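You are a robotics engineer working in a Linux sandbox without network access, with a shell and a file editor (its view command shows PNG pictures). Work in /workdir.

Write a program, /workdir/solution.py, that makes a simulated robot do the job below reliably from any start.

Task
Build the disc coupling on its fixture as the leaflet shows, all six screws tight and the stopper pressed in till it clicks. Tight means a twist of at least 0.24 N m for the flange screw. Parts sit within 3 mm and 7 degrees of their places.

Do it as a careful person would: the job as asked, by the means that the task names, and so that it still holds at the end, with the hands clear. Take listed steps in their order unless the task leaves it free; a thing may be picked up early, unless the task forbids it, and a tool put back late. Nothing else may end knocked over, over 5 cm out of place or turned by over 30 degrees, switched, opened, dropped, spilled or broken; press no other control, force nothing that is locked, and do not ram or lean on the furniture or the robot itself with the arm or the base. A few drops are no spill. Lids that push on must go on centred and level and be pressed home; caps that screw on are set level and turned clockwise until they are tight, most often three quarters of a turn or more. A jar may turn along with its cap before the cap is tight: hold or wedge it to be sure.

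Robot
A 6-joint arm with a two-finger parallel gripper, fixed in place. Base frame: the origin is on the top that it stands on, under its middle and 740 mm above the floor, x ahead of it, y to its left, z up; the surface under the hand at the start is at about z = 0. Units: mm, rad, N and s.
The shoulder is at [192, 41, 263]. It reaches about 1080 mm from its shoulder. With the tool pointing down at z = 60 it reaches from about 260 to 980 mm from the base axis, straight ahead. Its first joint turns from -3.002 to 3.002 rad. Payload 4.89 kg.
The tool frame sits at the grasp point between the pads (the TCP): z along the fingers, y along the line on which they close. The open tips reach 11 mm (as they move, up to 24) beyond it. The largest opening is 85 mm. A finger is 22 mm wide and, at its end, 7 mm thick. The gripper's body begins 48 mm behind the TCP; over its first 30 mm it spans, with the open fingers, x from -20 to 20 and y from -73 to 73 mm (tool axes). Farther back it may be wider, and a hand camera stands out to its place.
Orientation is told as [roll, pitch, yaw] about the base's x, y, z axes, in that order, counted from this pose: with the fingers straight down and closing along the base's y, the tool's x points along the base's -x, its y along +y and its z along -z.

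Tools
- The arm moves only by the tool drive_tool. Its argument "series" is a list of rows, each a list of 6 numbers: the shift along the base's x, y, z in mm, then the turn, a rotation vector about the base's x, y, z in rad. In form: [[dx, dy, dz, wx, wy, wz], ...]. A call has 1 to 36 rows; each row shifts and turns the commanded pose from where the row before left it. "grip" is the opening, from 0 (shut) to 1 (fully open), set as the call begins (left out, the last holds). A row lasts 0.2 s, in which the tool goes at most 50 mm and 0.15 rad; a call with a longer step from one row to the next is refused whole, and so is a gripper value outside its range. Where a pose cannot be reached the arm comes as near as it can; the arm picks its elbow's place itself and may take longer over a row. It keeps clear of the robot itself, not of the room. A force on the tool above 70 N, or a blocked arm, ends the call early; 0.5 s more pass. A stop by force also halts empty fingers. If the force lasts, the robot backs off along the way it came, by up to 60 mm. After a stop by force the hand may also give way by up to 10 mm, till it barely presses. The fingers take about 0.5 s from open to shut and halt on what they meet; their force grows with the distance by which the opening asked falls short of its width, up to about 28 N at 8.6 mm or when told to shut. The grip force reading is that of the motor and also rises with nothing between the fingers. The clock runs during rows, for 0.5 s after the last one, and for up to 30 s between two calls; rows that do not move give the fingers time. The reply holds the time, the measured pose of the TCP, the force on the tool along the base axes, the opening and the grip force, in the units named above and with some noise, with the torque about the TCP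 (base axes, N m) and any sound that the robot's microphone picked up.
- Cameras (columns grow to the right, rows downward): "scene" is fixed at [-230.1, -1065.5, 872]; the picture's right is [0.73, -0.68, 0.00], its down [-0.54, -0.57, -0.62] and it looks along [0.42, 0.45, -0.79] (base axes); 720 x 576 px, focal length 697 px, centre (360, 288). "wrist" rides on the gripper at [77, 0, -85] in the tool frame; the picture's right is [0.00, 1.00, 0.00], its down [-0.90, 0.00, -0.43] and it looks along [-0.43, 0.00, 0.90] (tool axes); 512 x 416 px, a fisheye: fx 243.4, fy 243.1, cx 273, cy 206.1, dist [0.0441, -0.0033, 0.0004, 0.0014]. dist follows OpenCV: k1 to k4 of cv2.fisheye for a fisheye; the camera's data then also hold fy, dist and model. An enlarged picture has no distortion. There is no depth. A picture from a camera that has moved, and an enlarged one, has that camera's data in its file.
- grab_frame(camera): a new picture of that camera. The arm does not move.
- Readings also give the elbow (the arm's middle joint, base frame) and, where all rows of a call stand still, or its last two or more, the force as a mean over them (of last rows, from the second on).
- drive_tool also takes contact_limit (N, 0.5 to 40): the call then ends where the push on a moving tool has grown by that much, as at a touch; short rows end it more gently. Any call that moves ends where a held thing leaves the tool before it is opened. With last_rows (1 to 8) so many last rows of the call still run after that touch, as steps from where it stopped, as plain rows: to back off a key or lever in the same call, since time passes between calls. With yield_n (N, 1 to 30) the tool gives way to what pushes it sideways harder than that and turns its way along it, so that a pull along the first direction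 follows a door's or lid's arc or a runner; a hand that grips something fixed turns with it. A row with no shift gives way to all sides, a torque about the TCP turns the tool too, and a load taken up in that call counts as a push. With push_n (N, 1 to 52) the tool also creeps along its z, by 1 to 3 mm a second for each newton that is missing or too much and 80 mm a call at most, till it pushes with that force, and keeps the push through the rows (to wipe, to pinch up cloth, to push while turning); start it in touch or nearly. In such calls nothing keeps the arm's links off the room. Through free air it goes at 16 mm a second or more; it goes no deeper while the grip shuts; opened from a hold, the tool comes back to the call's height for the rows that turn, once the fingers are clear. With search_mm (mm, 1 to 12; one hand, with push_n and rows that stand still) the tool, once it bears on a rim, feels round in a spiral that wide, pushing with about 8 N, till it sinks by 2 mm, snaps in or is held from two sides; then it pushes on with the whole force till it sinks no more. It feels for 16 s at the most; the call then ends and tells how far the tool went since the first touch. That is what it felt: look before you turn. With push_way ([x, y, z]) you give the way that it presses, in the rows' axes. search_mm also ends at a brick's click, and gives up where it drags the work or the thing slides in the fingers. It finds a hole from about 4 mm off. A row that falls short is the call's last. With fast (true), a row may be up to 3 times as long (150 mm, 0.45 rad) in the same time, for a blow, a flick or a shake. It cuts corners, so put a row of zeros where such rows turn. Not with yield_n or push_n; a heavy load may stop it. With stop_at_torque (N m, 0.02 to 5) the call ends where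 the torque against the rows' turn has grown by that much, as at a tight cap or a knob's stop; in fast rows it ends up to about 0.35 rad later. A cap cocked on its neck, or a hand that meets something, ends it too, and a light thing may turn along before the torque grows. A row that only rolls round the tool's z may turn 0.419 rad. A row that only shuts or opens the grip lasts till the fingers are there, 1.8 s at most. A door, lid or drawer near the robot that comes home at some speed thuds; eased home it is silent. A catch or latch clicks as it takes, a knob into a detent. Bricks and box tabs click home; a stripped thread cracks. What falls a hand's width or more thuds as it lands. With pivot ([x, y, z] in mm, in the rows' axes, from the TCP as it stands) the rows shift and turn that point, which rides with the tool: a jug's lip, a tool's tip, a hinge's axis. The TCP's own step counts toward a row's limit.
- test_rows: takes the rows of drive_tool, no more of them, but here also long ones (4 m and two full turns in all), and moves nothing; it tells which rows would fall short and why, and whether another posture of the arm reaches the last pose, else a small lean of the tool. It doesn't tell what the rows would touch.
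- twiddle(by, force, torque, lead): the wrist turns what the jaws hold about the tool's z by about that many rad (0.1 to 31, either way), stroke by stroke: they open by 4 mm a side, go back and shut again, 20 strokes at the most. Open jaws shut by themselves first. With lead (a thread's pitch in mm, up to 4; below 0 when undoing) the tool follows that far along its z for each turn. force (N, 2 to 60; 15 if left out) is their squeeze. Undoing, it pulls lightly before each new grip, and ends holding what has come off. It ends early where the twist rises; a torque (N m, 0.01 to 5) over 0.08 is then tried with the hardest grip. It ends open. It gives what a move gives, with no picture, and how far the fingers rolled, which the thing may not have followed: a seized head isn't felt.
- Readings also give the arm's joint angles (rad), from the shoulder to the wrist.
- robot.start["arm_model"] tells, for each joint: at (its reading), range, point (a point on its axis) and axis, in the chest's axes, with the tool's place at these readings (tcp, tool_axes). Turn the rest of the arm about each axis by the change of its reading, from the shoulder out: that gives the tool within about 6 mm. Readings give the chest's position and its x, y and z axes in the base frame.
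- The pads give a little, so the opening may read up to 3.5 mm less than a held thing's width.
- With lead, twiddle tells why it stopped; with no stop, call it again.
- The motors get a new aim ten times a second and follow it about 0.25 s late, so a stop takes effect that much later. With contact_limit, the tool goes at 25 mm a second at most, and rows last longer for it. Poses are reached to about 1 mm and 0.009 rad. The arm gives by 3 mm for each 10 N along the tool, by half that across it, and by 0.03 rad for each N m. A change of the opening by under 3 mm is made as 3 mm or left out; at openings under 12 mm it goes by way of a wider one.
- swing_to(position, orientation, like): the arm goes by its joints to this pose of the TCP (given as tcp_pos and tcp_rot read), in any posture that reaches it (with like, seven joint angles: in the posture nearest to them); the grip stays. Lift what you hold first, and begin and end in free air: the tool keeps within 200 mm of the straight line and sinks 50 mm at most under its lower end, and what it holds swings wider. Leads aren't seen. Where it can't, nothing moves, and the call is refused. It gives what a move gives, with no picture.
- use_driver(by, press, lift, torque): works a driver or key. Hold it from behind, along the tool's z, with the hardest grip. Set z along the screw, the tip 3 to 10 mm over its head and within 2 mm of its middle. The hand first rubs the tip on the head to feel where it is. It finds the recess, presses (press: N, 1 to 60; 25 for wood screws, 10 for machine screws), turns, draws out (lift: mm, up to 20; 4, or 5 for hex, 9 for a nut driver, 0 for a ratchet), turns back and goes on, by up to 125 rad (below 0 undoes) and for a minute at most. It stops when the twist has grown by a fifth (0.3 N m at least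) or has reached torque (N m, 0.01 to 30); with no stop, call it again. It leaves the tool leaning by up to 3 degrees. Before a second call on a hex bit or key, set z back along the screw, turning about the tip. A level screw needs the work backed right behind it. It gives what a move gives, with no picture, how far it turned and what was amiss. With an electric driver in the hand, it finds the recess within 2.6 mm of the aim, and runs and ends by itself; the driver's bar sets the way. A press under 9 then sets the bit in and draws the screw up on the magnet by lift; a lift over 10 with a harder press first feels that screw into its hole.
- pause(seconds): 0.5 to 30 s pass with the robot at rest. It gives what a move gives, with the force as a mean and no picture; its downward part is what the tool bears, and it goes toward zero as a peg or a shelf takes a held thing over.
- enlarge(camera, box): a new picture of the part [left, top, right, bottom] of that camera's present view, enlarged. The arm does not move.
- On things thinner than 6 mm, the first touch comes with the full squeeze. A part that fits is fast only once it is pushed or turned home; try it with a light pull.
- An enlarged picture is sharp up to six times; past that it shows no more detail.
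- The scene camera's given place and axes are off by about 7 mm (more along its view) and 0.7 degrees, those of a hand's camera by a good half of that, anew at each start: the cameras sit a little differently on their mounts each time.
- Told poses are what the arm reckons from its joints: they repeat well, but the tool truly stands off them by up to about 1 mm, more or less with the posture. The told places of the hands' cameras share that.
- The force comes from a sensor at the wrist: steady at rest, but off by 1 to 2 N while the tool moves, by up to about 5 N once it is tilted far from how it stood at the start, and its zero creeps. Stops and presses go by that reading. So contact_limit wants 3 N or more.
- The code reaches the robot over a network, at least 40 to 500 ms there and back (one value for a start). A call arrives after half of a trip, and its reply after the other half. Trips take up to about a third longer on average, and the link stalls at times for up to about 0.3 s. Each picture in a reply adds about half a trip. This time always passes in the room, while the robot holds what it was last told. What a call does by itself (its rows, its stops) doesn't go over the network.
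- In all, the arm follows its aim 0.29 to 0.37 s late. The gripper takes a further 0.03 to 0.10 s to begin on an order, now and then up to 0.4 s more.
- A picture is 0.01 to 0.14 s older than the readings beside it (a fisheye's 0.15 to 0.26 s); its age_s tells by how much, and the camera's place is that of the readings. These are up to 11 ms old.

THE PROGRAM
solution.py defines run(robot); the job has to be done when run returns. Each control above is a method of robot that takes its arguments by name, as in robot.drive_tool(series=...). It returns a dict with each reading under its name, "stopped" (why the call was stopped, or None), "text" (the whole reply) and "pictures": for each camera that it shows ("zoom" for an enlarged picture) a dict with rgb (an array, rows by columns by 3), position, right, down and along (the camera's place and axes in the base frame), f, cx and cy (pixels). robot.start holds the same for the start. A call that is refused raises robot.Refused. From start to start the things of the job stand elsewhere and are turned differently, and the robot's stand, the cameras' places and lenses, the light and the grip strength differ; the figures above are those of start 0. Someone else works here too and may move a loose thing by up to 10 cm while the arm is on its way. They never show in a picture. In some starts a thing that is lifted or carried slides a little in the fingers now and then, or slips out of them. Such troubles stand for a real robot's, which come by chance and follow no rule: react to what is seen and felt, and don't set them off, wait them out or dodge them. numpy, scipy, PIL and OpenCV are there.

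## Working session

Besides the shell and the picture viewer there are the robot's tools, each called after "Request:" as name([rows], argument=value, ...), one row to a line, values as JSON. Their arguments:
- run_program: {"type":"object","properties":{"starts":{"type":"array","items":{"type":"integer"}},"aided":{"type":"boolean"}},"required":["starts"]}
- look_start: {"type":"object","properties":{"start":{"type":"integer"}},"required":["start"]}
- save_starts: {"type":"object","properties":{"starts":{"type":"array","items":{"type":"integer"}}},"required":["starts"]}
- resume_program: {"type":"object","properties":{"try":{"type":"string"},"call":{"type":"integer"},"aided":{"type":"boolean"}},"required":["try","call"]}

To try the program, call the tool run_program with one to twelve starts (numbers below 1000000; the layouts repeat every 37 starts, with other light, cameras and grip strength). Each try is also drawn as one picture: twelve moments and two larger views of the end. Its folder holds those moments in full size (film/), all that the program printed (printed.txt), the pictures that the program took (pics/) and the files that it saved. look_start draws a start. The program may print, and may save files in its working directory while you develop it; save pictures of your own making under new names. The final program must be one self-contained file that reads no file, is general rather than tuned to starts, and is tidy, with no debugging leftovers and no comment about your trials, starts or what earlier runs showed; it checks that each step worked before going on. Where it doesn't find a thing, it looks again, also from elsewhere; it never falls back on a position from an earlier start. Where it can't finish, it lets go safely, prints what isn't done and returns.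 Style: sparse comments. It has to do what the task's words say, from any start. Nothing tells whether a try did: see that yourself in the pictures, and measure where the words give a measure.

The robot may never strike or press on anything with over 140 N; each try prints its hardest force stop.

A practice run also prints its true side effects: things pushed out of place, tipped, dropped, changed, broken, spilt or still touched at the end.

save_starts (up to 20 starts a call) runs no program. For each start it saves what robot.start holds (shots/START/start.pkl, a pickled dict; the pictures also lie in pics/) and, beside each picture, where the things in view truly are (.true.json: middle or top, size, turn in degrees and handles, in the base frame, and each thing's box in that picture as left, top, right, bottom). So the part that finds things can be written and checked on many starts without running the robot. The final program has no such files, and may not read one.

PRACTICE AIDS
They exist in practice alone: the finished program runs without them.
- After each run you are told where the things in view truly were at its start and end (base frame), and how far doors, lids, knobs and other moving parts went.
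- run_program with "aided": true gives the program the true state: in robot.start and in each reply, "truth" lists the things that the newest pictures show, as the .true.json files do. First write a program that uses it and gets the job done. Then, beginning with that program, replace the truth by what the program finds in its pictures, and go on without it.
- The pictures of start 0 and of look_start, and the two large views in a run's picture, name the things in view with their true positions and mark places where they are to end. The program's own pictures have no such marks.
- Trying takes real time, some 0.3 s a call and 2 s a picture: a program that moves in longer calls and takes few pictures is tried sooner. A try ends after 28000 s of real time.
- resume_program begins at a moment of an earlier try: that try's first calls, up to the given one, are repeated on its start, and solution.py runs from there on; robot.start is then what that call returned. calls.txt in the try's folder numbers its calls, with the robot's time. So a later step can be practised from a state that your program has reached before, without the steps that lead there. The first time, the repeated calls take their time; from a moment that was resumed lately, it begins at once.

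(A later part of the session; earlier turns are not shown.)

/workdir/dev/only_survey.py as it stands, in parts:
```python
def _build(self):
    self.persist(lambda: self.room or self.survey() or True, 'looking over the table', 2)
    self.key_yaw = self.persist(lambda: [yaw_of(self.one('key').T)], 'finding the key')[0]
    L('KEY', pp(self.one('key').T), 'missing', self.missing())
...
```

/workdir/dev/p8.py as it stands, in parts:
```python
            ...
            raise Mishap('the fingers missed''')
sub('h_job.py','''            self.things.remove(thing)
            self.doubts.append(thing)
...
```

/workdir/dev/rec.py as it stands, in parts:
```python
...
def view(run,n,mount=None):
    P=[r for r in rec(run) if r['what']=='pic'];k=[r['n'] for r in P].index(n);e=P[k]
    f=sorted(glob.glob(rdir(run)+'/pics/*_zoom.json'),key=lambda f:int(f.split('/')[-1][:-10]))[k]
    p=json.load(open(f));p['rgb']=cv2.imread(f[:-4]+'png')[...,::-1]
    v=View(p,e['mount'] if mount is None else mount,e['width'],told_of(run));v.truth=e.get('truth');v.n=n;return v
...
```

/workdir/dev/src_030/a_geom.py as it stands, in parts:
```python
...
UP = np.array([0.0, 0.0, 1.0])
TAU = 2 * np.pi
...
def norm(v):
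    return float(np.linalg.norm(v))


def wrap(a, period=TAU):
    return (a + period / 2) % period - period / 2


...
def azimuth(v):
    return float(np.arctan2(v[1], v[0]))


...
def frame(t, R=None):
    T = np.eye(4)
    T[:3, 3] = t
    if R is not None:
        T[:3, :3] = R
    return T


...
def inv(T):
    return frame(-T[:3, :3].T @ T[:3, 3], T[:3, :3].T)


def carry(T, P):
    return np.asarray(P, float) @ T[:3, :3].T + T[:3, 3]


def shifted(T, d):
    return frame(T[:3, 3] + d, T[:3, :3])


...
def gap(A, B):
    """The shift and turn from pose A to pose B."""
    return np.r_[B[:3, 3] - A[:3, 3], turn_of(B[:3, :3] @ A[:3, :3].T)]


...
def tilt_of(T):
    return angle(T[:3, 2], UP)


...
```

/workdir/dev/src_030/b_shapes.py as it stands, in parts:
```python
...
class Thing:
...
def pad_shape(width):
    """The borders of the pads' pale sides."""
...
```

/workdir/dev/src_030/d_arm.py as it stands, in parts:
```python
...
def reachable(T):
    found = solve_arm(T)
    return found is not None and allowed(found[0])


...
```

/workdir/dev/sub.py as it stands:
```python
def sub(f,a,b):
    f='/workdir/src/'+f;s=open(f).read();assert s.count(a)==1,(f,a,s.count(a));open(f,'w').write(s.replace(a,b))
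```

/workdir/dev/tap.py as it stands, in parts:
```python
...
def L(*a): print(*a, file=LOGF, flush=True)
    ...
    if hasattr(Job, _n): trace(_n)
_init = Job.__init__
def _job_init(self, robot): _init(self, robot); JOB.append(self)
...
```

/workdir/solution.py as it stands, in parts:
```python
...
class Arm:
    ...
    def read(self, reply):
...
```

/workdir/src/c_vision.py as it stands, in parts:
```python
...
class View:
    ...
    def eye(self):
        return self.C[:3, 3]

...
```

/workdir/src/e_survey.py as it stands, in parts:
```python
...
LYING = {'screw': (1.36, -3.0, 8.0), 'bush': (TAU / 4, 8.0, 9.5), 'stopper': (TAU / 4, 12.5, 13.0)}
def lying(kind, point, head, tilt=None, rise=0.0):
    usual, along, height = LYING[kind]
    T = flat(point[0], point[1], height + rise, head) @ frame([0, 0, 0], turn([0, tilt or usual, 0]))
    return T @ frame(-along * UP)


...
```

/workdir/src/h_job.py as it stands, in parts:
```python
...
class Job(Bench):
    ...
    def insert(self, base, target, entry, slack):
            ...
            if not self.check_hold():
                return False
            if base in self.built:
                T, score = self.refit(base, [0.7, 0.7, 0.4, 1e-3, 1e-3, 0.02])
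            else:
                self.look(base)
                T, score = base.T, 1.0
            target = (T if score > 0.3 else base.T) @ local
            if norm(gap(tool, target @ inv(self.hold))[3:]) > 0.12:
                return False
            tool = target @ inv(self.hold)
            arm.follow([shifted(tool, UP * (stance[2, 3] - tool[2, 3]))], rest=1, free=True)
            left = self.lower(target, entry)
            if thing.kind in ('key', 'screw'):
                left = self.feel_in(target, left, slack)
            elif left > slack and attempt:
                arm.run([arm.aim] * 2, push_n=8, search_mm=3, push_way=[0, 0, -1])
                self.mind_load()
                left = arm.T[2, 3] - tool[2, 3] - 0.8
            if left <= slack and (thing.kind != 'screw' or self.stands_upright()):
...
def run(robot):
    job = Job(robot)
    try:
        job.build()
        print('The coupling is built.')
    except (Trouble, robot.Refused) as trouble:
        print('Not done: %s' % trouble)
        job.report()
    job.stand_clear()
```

```bash
cd /workdir/dev; cat > p9.py <<'E'
from sub import *
sub('h_job.py','''            if norm(gap(tool, target @ inv(self.hold))[3:]) > 0.12:
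                return False
            tool = target @ inv(self.hold)
''','''            planned, tool = tool, target @ inv(self.hold)
            if norm(gap(planned, tool)[3:]) > 0.12 or not reachable(shifted(tool, UP * entry)):
                return False
''')
E
python p9.py; cat ../src/a_geom.py ../src/b_shapes.py; cat build.sh
```

```text
from collections import namedtuple
from contextlib import suppress
from functools import cached_property, lru_cache
from itertools import product

import cv2
import numpy as np
from scipy import ndimage
from scipy.spatial.transform import Rotation

UP = np.array([0.0, 0.0, 1.0])
TAU = 2 * np.pi
UNSEEN, MAT, GREY, DARK, WARM, BLUE, RED = range(7)


# ---------------------------------------------------------------- geometry

def unit(v):
    v = np.asarray(v, float)
    return v / np.maximum(np.linalg.norm(v, axis=-1, keepdims=True), 1e-12)


def norm(v):
    return float(np.linalg.norm(v))


def wrap(a, period=TAU):
    return (a + period / 2) % period - period / 2


def heading(a):
    return np.array([np.cos(a), np.sin(a), 0.0])


def azimuth(v):
    return float(np.arctan2(v[1], v[0]))


def angle(a, b):
    return float(np.arccos(np.clip(unit(a) @ unit(b), -1, 1)))


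def turn(w):
    return cv2.Rodrigues(np.asarray(w, float).reshape(3, 1))[0]


def turn_of(R):
    return Rotation.from_matrix(R).as_rotvec()


def swing(a, b):
    """The shortest rotation that takes direction a to direction b."""
    axis = np.cross(a, b)
    if norm(axis) < 1e-9:
        axis = np.cross(a, [0.6, 0.8, 0.0])
    return turn(unit(axis) * angle(a, b))


def frame(t, R=None):
    T = np.eye(4)
    T[:3, 3] = t
    if R is not None:
        T[:3, :3] = R
    return T


def flat(x, y, z=0.0, yaw=0.0):
    return frame([x, y, z], turn(UP * yaw))


def inv(T):
    return frame(-T[:3, :3].T @ T[:3, 3], T[:3, :3].T)


def carry(T, P):
    return np.asarray(P, float) @ T[:3, :3].T + T[:3, 3]


def shifted(T, d):
    return frame(T[:3, 3] + d, T[:3, :3])


def nudged(T, d):
    return frame(T[:3, 3] + d[:3], turn(d[3:]) @ T[:3, :3])


def gap(A, B):
    """The shift and turn from pose A to pose B."""
    return np.r_[B[:3, 3] - A[:3, 3], turn_of(B[:3, :3] @ A[:3, :3].T)]


def yaw_of(T):
    return azimuth(T[:3, 0])


def tilt_of(T):
    return angle(T[:3, 2], UP)


# ---------------------------------------------------------------- shapes

def ring(r, z, n=16):
    return np.array([r * heading(k * TAU / n) + z * UP for k in range(n)])


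def circle(r, c=(0.0, 0.0)):
    return lambda x, y: np.hypot(x - c[0], y - c[1]) - r


def rectangle(hx, hy, c=(0.0, 0.0)):
    def dist(x, y):
        a, b = np.abs(x - c[0]) - hx, np.abs(y - c[1]) - hy
        return np.hypot(np.maximum(a, 0), np.maximum(b, 0)) + np.minimum(np.maximum(a, b), 0)
    return dist


def pierced(outer, holes):
    return lambda x, y: np.maximum(outer(x, y), -np.min([h(x, y) for h in holes], axis=0))


def box_corners(lo, hi):
    return np.stack(np.meshgrid(*zip(lo, hi)), -1).reshape(-1, 3)


def silhouette(centres, r, eye, step):
    """The outline of the hull of some balls: points, their directions and their weights."""
    along = unit(centres.mean(0) - eye)
    out = ring(1, 0, 48) @ swing(UP, along).T
    a, b = out @ (centres - eye).T, (centres - eye) @ along
    spread = np.arctan2(a, b) + np.arcsin(np.minimum(r / np.hypot(a, b), 1))
    widest = spread.max(1, keepdims=True)
    P = centres[spread.argmax(1)] + r * (out * np.cos(widest) - along * np.sin(widest))
    sides = np.roll(P, -1, 0) - P
    ends = np.cumsum(np.linalg.norm(sides, axis=1))
    s = np.arange(step / 2, ends[-1], step)
    k = np.searchsorted(ends, s)
    return (P + sides)[k] - unit(sides[k]) * (ends[k] - s)[:, None], unit(sides[k]), np.ones(len(s))


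class Shape:
    """Prisms for contact and hiding, and the edges that show in a picture."""

    def __init__(self, step=1.5):
        self.step = step
        self.prisms, self.walls, self.cushions = [], [], []
        self.edges = np.zeros((0, 11))

    def mark(self, points, colour):
        self.marks, self.colour = points, colour

    def prism(self, outline, z0, z1, half, c=(0.0, 0.0)):
        lo = np.array([c[0] - half[0], c[1] - half[1], z0])
        hi = np.array([c[0] + half[0], c[1] + half[1], z1])
        self.prisms.append((outline, lo, hi))

    def rod(self, r, z0, z1, c=(0.0, 0.0), bore=0.0):
        outline = pierced(circle(r, c), [circle(bore, c)]) if bore else circle(r, c)
        self.prism(outline, z0, z1, (r, r), c)

    def edge(self, P, side, face, fillet=0.0, weight=1.0):
        """Points where two faces meet; a fillet below 0 marks a border of colour."""
        P = np.atleast_2d(P)
        columns = [P] + [np.broadcast_to(v, P.shape) for v in (side, face)]
        self.edges = np.vstack([self.edges, np.column_stack(columns + [[fillet] * len(P), [weight] * len(P)])])

    def line(self, a, b, side, face, fillet=0.0, weight=1.0):
        n = max(3, int(norm(np.subtract(a, b)) / self.step))
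        self.edge(np.linspace(a, b, 2 * n + 1)[1::2], side, face, fillet, weight)

    def rim(self, r, z, c=(0.0, 0.0), face=1, fillet=0.0, weight=1.0, arc=(0.0, TAU)):
        """A round edge; r below 0 is the rim of a hole."""
        n = max(4, int((arc[1] - arc[0]) * max(abs(r) / self.step, 5)))
        a = np.linspace(*arc, 2 * n + 1)[1::2]
        out = np.column_stack([np.cos(a), np.sin(a), 0 * a])
        self.edge(out * abs(r) + [c[0], c[1], z], out * np.sign(r), face * UP, fillet, weight)

    def wall(self, r, z0, z1, c=(0.0, 0.0)):
        self.walls.append((r, np.linspace(z0, z1, max(3, int((z1 - z0) / self.step))), c))

    def block(self, hx, hy, z0, z1, fillet=0.0, c=(0.0, 0.0)):
        self.prism(rectangle(hx, hy, c), z0, z1, (hx, hy), c)
        for k in range(4):
            out, along = heading(k * TAU / 4), heading((k + 1) * TAU / 4)
            mid = out * [hx, hy, 0] + [c[0], c[1], 0]
            half = along * [hx, hy, 0]
            short = half - along * (fillet + 0.5)
            self.line(mid - short + UP * z1, mid + short + UP * z1, out, UP, fillet)
            self.line(mid - short + UP * z0, mid + short + UP * z0, out, -UP, fillet, 1.0 if z0 else 0.3)
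            self.line(mid + half + UP * (z0 + fillet), mid + half + UP * (z1 - fillet), out, along, fillet)

    def cushion(self, half, r, z):
        """A box round the z axis with all its edges rounded."""
        for k in range(3):
            h = np.array(half) - 0.45 * r * (np.arange(3) != k)
            self.prism(rectangle(*h[:2]), z - h[2], z + h[2], h[:2])
        self.cushions.append((box_corners(r - np.array(half), np.array(half) - r) + UP * z, r))

    def close(self):
        self.lo = np.min([p[1] for p in self.prisms], axis=0)
        self.hi = np.max([p[2] for p in self.prisms], axis=0)
        self.middle, self.radius = (self.lo + self.hi) / 2, norm(self.hi - self.lo) / 2
        return self

    def distance(self, P):
        best = np.full(P.shape[:-1], np.inf)
        for outline, lo, hi in self.prisms:
            a = outline(P[..., 0], P[..., 1])
            b = np.maximum(lo[2] - P[..., 2], P[..., 2] - hi[2])
            d = np.hypot(np.maximum(a, 0), np.maximum(b, 0)) + np.minimum(np.maximum(a, b), 0)
            best = np.minimum(best, d)
        return best

    def hides(self, P, eye, grow):
        hidden = np.zeros(len(P), bool)
        ray = eye - P
        ray[np.abs(ray) < 1e-9] = 1e-9
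        for outline, lo, hi in self.prisms:
            a, b = (lo - grow - P) / ray, (hi + grow - P) / ray
            t0 = np.maximum(np.minimum(a, b).max(1), 0)
            t1 = np.minimum(np.maximum(a, b).min(1), 1)
            k = np.flatnonzero((t1 > t0) & ~hidden)
            if len(k):
                t = t0[k, None] + (t1 - t0)[k, None] * np.linspace(0, 1, 14)
                Q = P[k, None] + t[..., None] * ray[k, None]
                hidden[k] = (outline(Q[..., 0], Q[..., 1]) < grow).any(1)
        return hidden

    def outline(self, eye):
        """Edge points, their directions and their weights as seen from eye."""
        P, side, face = self.edges[:, :3], self.edges[:, 3:6], self.edges[:, 6:9]
        fillet, weight = self.edges[:, 9], self.edges[:, 10]
        to_eye = unit(eye - P)
        s, f = (side * to_eye).sum(1), (face * to_eye).sum(1)
        crease = (s > 0) & (f > 0)
        bulge = np.where(crease[:, None], unit(side + face),
                         unit(side * np.abs(f)[:, None] + face * np.abs(s)[:, None]))
        inset = np.maximum(fillet, 0)[:, None] * (bulge - side - face)
        weight = np.where(fillet < 0, weight * (f > 0.15),
                          weight * np.where(crease, 0.35, 1.0) * (np.maximum(s, f) > 0.03))
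        P, way, weight = [P], [np.cross(side, face)], [weight]
        for r, zs, c in self.walls:
            d = eye[:2] - c
            for sign in (-1, 1):
                a = azimuth(d) + sign * np.arccos(min(r / max(norm(d), 1e-6), 1))
                P.append(heading(a) * r + [c[0], c[1], 0] + zs[:, None] * UP)
                way.append(np.tile(UP, (len(zs), 1)))
                weight.append(np.full(len(zs), min(1.0, max(0.0, 3 * (norm(d) - 2 * r) / norm(eye)))))
        P, way, weight = np.vstack(P), np.vstack(way), np.concatenate(weight)
        seen = weight > 0
        seen[seen] = ~self.hides(P[seen] + 0.8 * unit(eye - P[seen]), eye, -0.3)
        P[:len(inset)] += inset
        found = [(P[seen], way[seen], weight[seen])] + [silhouette(*c, eye, self.step) for c in self.cushions]
        return [np.concatenate(part) for part in zip(*found)]


# ---------------------------------------------------------------- the kit

BOLT_CIRCLE = 35.0
SHANK = 27.3
HEAD_TOP = 8.0
KEY_GRIP = 98.6


def bolt(k):
    """Place of hole k of six; the even ones are in line with the fixture's pin."""
    return BOLT_CIRCLE * heading(k * TAU / 6)


def hub_shape(flange, tapped):
    """Notches at the even places, holes at the odd ones."""
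    s, holes = Shape(1.5), []
    s.mark(ring(23, flange), GREY if tapped else BLUE)
    for k in range(3):
        a = k * TAU / 3
        out, across, c = heading(a), heading(a + TAU / 4), bolt(2 * k + 1)[:2]
        s.rim(-6.55, flange, c, fillet=0.3)
        if tapped:
            s.rim(-4.5, flange - 3.8, c, fillet=0.3, weight=0.5)
        else:
            s.rim(-6.6, 0, c, face=-1, weight=0.3)
        for z, face, weight in ((flange, 1, 1.0), (0, -1, 0.3)):
            s.rim(46, z, (0, 0), face, 0.5, weight, (a + 0.3, a + TAU / 3 - 0.3))
            s.rim(-10.05, z, out[:2] * 37, face, 0.5, weight, (a + TAU / 4, a + 3 * TAU / 4))
            for side in (-across, across):
                s.line(out * 37.5 + side * 10.1 + UP * z, out * 41.5 + side * 10.2 + UP * z,
                       -side, face * UP, 0.5, weight)
        holes += [circle(6.5, c), circle(10, out[:2] * 37), circle(10.3, out[:2] * 43)]
    s.prism(pierced(circle(46), holes), 0, flange, (46, 46))
    s.rod(18, flange, 32, bore=11)
    s.rim(18.05, 32, fillet=1.3)
    s.rim(-11, 32, fillet=1.3)
    s.wall(18.05, flange + 1, 30.5)
    return s.close()


def disc_shape():
    """Brass nuts at the even places, plain holes at the odd ones."""
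    s, holes, half = Shape(1.5), [circle(20.9)], 41.4
    s.mark(np.vstack([ring(7.6, 12.2) + bolt(k) for k in (0, 2, 4)]), WARM)
    for k in range(6):
        a = k * TAU / 6
        out, across, c = heading(a + TAU / 12), heading(a + TAU / 3), bolt(k)[:2]
        for z, face in ((12, 1), (8.5, -1)):
            s.line(out * half - across * 17 + UP * z, out * half + across * 17 + UP * z, out, face * UP, 0.3)
            s.rim(11.75, z, heading(a)[:2] * 34.2, face, 0.3, arc=(a - 0.5, a + 0.5))
            if k % 2:
                s.rim(-6.55, z, c, face, 0.3)
        if k % 2:
            holes.append(circle(6.5, c))
        else:
            s.rim(8.95, 12.2, c, fillet=-1)
            s.rim(-6.4, 12.2, c, fillet=0.3)
            s.rod(9, 0, 12, c)
            s.wall(9, 1, 7.5, c)
    s.rim(-20.9, 12, fillet=0.3)
    s.rim(-20.9, 8.5, face=-1, fillet=0.3)

    def hexagon(x, y):
        across_flats = np.maximum(np.abs(y), np.abs(x) * 0.866 + np.abs(y) * 0.5)
        return np.maximum(across_flats - half, np.hypot(x, y) - 46)
    s.prism(pierced(hexagon, holes), 8.5, 12, (46, 46))
    return s.close()


def bush_shape():
    s = Shape(0.8)
    s.mark(ring(7.8, 13), GREY)
    s.rod(9.5, 3, 13)
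    s.rod(6.15, 0, 16, bore=4)
    s.wall(9.53, 3.5, 12.5)
    for face, shoulder, end in ((1, 13, 16), (-1, 3, 0)):
        s.rim(9.53, shoulder, face=face, fillet=0.4)
        s.rim(6.15, end, face=face, fillet=0.8, weight=0.7)
        s.rim(-4.0, end, face=face, fillet=0.5)
    return s.close()


def stopper_shape():
    s = Shape(0.8)
    s.mark(np.vstack([ring(r, z) for r in (2, 5, 8) for z in (0, 18)]), WARM)
    s.rod(13, 8, 18)
    s.rod(9.9, 0, 8)
    s.rim(13, 18, fillet=1.5)
    s.rim(13, 8, face=-1, fillet=0.4)
    s.rim(9.9, 0, face=-1, fillet=1.5)
    s.wall(13, 8.5, 16)
    s.wall(9.9, 2, 8)
    return s.close()


def screw_shape():
    """The origin is under the flange, z towards the head."""
    s = Shape(0.8)
    s.mark(np.vstack([ring(6.5, 4), ring(3.8, -8), ring(3.8, -22), ring(5.2, HEAD_TOP)]), DARK)
    s.rod(6.5, 1.5, HEAD_TOP)
    s.rod(9, 0, 1.5)
    s.rod(3.8, 1.3 - SHANK, 0)
    s.rod(2.7, -SHANK, 0)
    s.rim(6.47, HEAD_TOP, fillet=0.5, weight=0.7)
    s.rim(-3.3, HEAD_TOP, weight=0.3)
    s.rim(9.0, 1.5, fillet=0.3, weight=0.7)
    s.rim(9.0, 0, face=-1, fillet=0.3)
    s.rim(2.7, -SHANK, face=-1, fillet=0.3, weight=2.0)
    s.wall(6.47, 2, HEAD_TOP - 1)
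    s.wall(3.7, 2 - SHANK, -0.5)
    return s.close()


def fixture_shape():
    """The origin is under the mandrel, x towards the brass pin."""
    s = Shape(2.0)
    s.mark(ring(6.5, 34.2) + [38, 0, 0], WARM)
    s.block(51.9, 65.8, 0, 9, 1.0)
    s.rod(25, 9, 20)
    s.rim(24.95, 20, fillet=0.3)
    s.wall(24.95, 10, 19)
    for r, top, c in ((10.0, 47, (0.0, 0.0)), (9.3, 34, (38.0, 0.0))):
        s.rod(r, 9, top - 4, c)
        s.rod(r - 3, 9, top, c)
        s.wall(r, 21, top - 6, c)
        s.rim(r, top, c, fillet=8.0, weight=0.3)
    for c in ((41, 55), (41, -55), (-41, 55), (-41, -55)):
        s.rod(6, 9, 14, c)
        s.rim(5.3, 14, c, fillet=-1, weight=0.3)
    return s.close()


RACK_HOLES = [np.array([x, y, 23.3]) for x in (-24.0, 24.0) for y in (-48.0, 0.0, 48.0)]
HOLDER_HOLE = np.array([0.0, 0.0, 41.5])
KEY_REST = 5.0


def rack_shape():
    s = Shape(2.0)
    s.mark(ring(35, RACK_HOLES[0][2]), WARM)
    s.block(44, 68, 0, RACK_HOLES[0][2], 0.3)
    for hole in RACK_HOLES:
        s.rim(-4.15, hole[2], hole[:2], fillet=0.3)
    return s.close()


def holder_shape():
    s = Shape(2.0)
    s.mark(ring(24, HOLDER_HOLE[2]), GREY)
    s.block(30, 30, 0, HOLDER_HOLE[2], 0.3)
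    s.rim(-4.25, HOLDER_HOLE[2], fillet=0.3)
    return s.close()


def key_shape():
    """The origin is at the tip, x along the handle."""
    s = Shape(1.5)
    s.mark(ring(1, KEY_GRIP) * [33, 3, 1], RED)
    s.cushion((36.05, 7.9, 9.9), 5.15, KEY_GRIP)
    s.rod(2.95, 0, KEY_GRIP - 9)
    s.rod(5.0, 76.5, KEY_GRIP - 9)
    s.wall(2.95, 1, 75)
    s.rim(4.5, 76.5, face=-1, weight=0.5)
    corners = ring(3.4, 0, 6)
    for a, b in zip(corners, np.roll(corners, 1, 0)):
        s.line(a, b, unit(a + b), -UP, weight=3.0)
    return s.close()


SHAPES = {'thick hub': hub_shape(14, True), 'thin hub': hub_shape(8, False), 'disc': disc_shape(),
          'bush': bush_shape(), 'stopper': stopper_shape(), 'screw': screw_shape(),
          'fixture': fixture_shape(), 'rack': rack_shape(), 'holder': holder_shape(), 'key': key_shape()}
WIDE = ('thick hub', 'disc', 'thin hub')


class Thing:
    def __init__(self, kind, T, shape=None):
        self.kind, self.T, self.shape = kind, T, shape or SHAPES[kind]

    @property
    def middle(self):
        return carry(self.T, self.shape.middle)

    @property
    def corners(self):
        return carry(self.T, box_corners(self.shape.lo, self.shape.hi))

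    def distance(self, P):
        return self.shape.distance(carry(inv(self.T), P))


# ---------------------------------------------------------------- the hand

MOUNT = frame([76.9, -0.1, -84.8], turn([-0.34895, -0.34957, 1.54337]))
PAD_END = 3.5


def tip_reach(width):
    """How far the finger tips stand beyond the TCP."""
    return PAD_END + np.interp(width, [0, 10, 21, 32, 42, 53, 64, 75, 85.1],
                               [20.4, 20.75, 20.6, 19.85, 18.7, 16.85, 14.4, 11.2, 7.5])


def finger_boxes(width, knuckle=22):
    """Boxes in the tool's frame, each with the room that it is to keep round it."""
    tip, half = tip_reach(width), width / 2
    boxes = [([-11, half, tip - 14], [11, half + 6.6, tip], 0.8),
             ([-11, half, tip - 37.5], [11, half + 6.6, tip - 14], 1.5),
             ([-8, half + 6, tip - 45], [8, half + 13.5, tip - 9], 1.5),
             ([-19.5, half, tip - 62], [19.5, half + 20, tip - 36], 3.0),
             ([-19.5, max(half - knuckle, 0), -85], [19.5, 45 + 0.66 * half, tip - 55], 5.0)]
    mirrored = [([lo[0], -hi[1], lo[2]], [hi[0], -lo[1], hi[2]], room) for lo, hi, room in boxes]
    return boxes + mirrored + [([-20, -45, -95], [20, 45, -48], 5.0)]


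@lru_cache(64)
def hand_shape(width):
    s = Shape()
    for lo, hi, _ in finger_boxes(width, 0)[:-1]:
        half, c = np.subtract(hi, lo)[:2] / 2, np.add(hi, lo)[:2] / 2
        s.prism(rectangle(*half, c), lo[2], hi[2], half, c)
    return s.close()


@lru_cache(64)
def hand_cloud(width):
    """Points on the hand and its cameras, and the room that each is to keep."""
    points, rooms = [np.arange(-205, -85, 20.0)[:, None] * UP], [np.full(6, 52.0)]
    cameras = [([36, -16, -125], [100, 16, -78], 7.0), ([-62, -16, -128], [-36, 16, -74], 7.0)]
    for lo, hi, room in finger_boxes(width) + cameras:
        lines = [np.linspace(a, b, 2 + int((b - a) / (2.2 + 2.2 * room))) for a, b in zip(lo, hi)]
        P = np.stack(np.meshgrid(*lines), -1).reshape(-1, 3)
        points.append(P[(np.isclose(P, lo) | np.isclose(P, hi)).any(1)])
        rooms.append(np.full(len(points[-1]), room))
    return np.vstack(points), np.concatenate(rooms)


def pad_shape(width):
    """The borders of the pads' pale sides."""
    s, end, out = Shape(1.0), tip_reach(width) - PAD_END, np.array([1.0, 0.0, 0.0])
    for side in (-1, 1):
        inner, outer = side * (width / 2 + 1.6), side * (width / 2 + 6.6)
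        for y in (inner, outer):
            s.line([11, y, end - 31], [11, y, end - 2], [0, 1, 0], out, -1)
        for z, weight in ((end - 34.1, 3.0), (end, 0.5)):
            s.line([11, inner + side, z], [11, outer - side, z], UP, out, -1, weight)
    s.prism(rectangle(1, 1), end - 34, end, (1, width / 2 + 7))
    return s.close()
cd /workdir; cat src/*.py > solution.py; [ "$1" = final ] || cat dev/tap.py "$@" >> solution.py; python3 -m py_compile solution.py && wc -l solution.py
```

```bash
cd /workdir; awk 'length>120{print FILENAME":"FNR": "$0}' src/*.py; python - <<'E'
import ast,glob,re,collections
s=''.join(open(f).read() for f in sorted(glob.glob('/workdir/src/*.py')))
t=ast.parse(s);names=[n.name for n in ast.walk(t) if isinstance(n,(ast.FunctionDef,ast.ClassDef))]
names+=[x.id for n in t.body if isinstance(n,ast.Assign) for y in n.targets for x in ast.walk(y) if isinstance(x,ast.Name)]
names+=[x.attr for n in ast.walk(t) if isinstance(n,ast.Assign) for y in n.targets for x in ast.walk(y) if isinstance(x,ast.Attribute)]
print([n for n in set(names) if len(re.findall(r'\b'+n+r'\b',s))<2])
E
python -m pyflakes solution.py 2>&1 | head
```

```text
src/c_vision.py:246:         pads, poses = Thing('pads', np.eye(4), pad_shape(view.width)), [view.tool @ frame(UP * z) for z in range(-16, 17)]
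src/e_survey.py:362:         spread, axes = [1.5, 0.3, 6, 0.003, 0.05, 0.25], np.column_stack([np.cross(axes[:, 1], T[:3, 2]), axes[:, 1], T[:3, 2]])
src/g_bench.py:395:                 yield [lying(kind, carry(T, UP * LYING[kind][1]), azimuth(T[:3, 2]), *rest) for rest in rests for T in poses]
src/h_job.py:136:             if score > least and norm(off[:2]) < 2.2 and abs(off[2]) < 2.2 - 0.5 * wide and tilt_of(T) < 0.1 - 0.06 * wide:
['wrap', 'UNSEEN']
python3.13: No module named pyflakes
```

```bash
cd /workdir/dev; cat > p10.py <<'E'
from sub import *
sub('a_geom.py','''def wrap(a, period=TAU):
    return (a + period / 2) % period - period / 2


''','')
sub('a_geom.py','''from collections import namedtuple
''','''"""Builds the disc coupling: finds the kit by fitting shapes to wrist pictures, stacks it and tightens it."""
from collections import namedtuple
''')
sub('a_geom.py','UNSEEN, MAT, GREY, DARK, WARM, BLUE, RED = range(7)','''# Colour classes; 0 stands for unseen.
MAT, GREY, DARK, WARM, BLUE, RED = range(1, 7)''')
sub('c_vision.py','''        pads, poses = Thing('pads', np.eye(4), pad_shape(view.width)), [view.tool @ frame(UP * z) for z in range(-16, 17)]
''','''        pads = Thing('pads', np.eye(4), pad_shape(view.width))
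        poses = [view.tool @ frame(UP * z) for z in range(-16, 17)]
''')
sub('e_survey.py','''        spread, axes = [1.5, 0.3, 6, 0.003, 0.05, 0.25], np.column_stack([np.cross(axes[:, 1], T[:3, 2]), axes[:, 1], T[:3, 2]])
''','''        spread = [1.5, 0.3, 6, 0.003, 0.05, 0.25]
        axes = np.column_stack([np.cross(axes[:, 1], T[:3, 2]), axes[:, 1], T[:3, 2]])
''')
sub('g_bench.py','''                yield [lying(kind, carry(T, UP * LYING[kind][1]), azimuth(T[:3, 2]), *rest) for rest in rests for T in poses]
''','''                yield [lying(kind, carry(T, UP * LYING[kind][1]), azimuth(T[:3, 2]), *rest)
                       for rest in rests for T in poses]
''')
sub('h_job.py','''            if score > least and norm(off[:2]) < 2.2 and abs(off[2]) < 2.2 - 0.5 * wide and tilt_of(T) < 0.1 - 0.06 * wide:
''','''            in_place = norm(off[:2]) < 2.2 and abs(off[2]) < 2.2 - 0.5 * wide and tilt_of(T) < 0.1 - 0.06 * wide
            if score > least and in_place:
''')
sub('h_job.py','''    except (Trouble, robot.Refused) as trouble:
''','''    except Exception as trouble:
''')
E
python p10.py
python - <<'E'
s=open('/workdir/dev/tap.py').read()
if '_build = Job.build' not in s:
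    s=s.replace("_init = Job.__init__","""_build = Job.build
def build(self):
    try: _build(self)
    except Trouble: raise
    except Exception: L(traceback.format_exc()); print(traceback.format_exc()[-700:]); raise
Job.build = build
_init = Job.__init__""")
    open('/workdir/dev/tap.py','w').write(s)
E
grep -n "wrap(" *.py ../src/*.py | grep -v unwrap | head -3; cat mk.sh; bash build.sh; time bash mk.sh 19 11; tail -12 /tmp/m.txt | cut -c1-200
```

```text
e1.py:10:        best=min((FIX@flat(0,0,20,k*TAU/3) for k in range(3)),key=lambda T:abs(wrap(yaw_of(T)-0.607)))
e1.py:13:            T=FIX@frame(bolt(k)+UP*31);yaw=azimuth(T[:3,3]-FIX[:3,3]);yaw=-1+wrap(yaw+1,np.pi)
e1.py:17:        best=min((FIX@flat(0,0,35.5,k*TAU/3) for k in range(3)),key=lambda T:abs(wrap(yaw_of(T)-1.065)))
export OMP_NUM_THREADS=1; n=$(( ($#+1)/2 )); python3 -u mock.py "${@:1:$n}" > /tmp/a.txt 2>&1 & python3 -u mock.py "${@:$((n+1))}" > /tmp/b.txt 2>&1; wait; cat /tmp/a.txt /tmp/b.txt > /tmp/m.txt
2618 solution.py
  take screw r670 tilt78 lean39 w18 c9 -> z64 lean39
  take key r811 tilt0 lean0 w16 c1 -> z3 lean0
  take bush r932 tilt0 lean10 w19 c1 -> z43 lean10
  take bush r577 tilt0 lean10 w19 c2 -> z43 lean10
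  take bush r930 tilt0 lean10 w19 c1 -> z43 lean10
  take thin hub r509 tilt0 lean0 w36 c0 -> z56 lean0
  take screw r765 tilt78 lean52 w18 c14 -> z77 lean26
  take screw r482 tilt78 lean32 w18 c7 -> z82 lean45
  take screw r748 tilt78 lean52 w18 c15 -> z77 lean26
  take key r811 tilt0 lean0 w16 c1 -> z3 lean0
  take stopper r896 tilt0 lean0 w26 c0 -> z80 lean0
DONE 11 robot 447 s cpu 37
real	0m42.873s
user	1m19.719s
sys	0m0.170s
```

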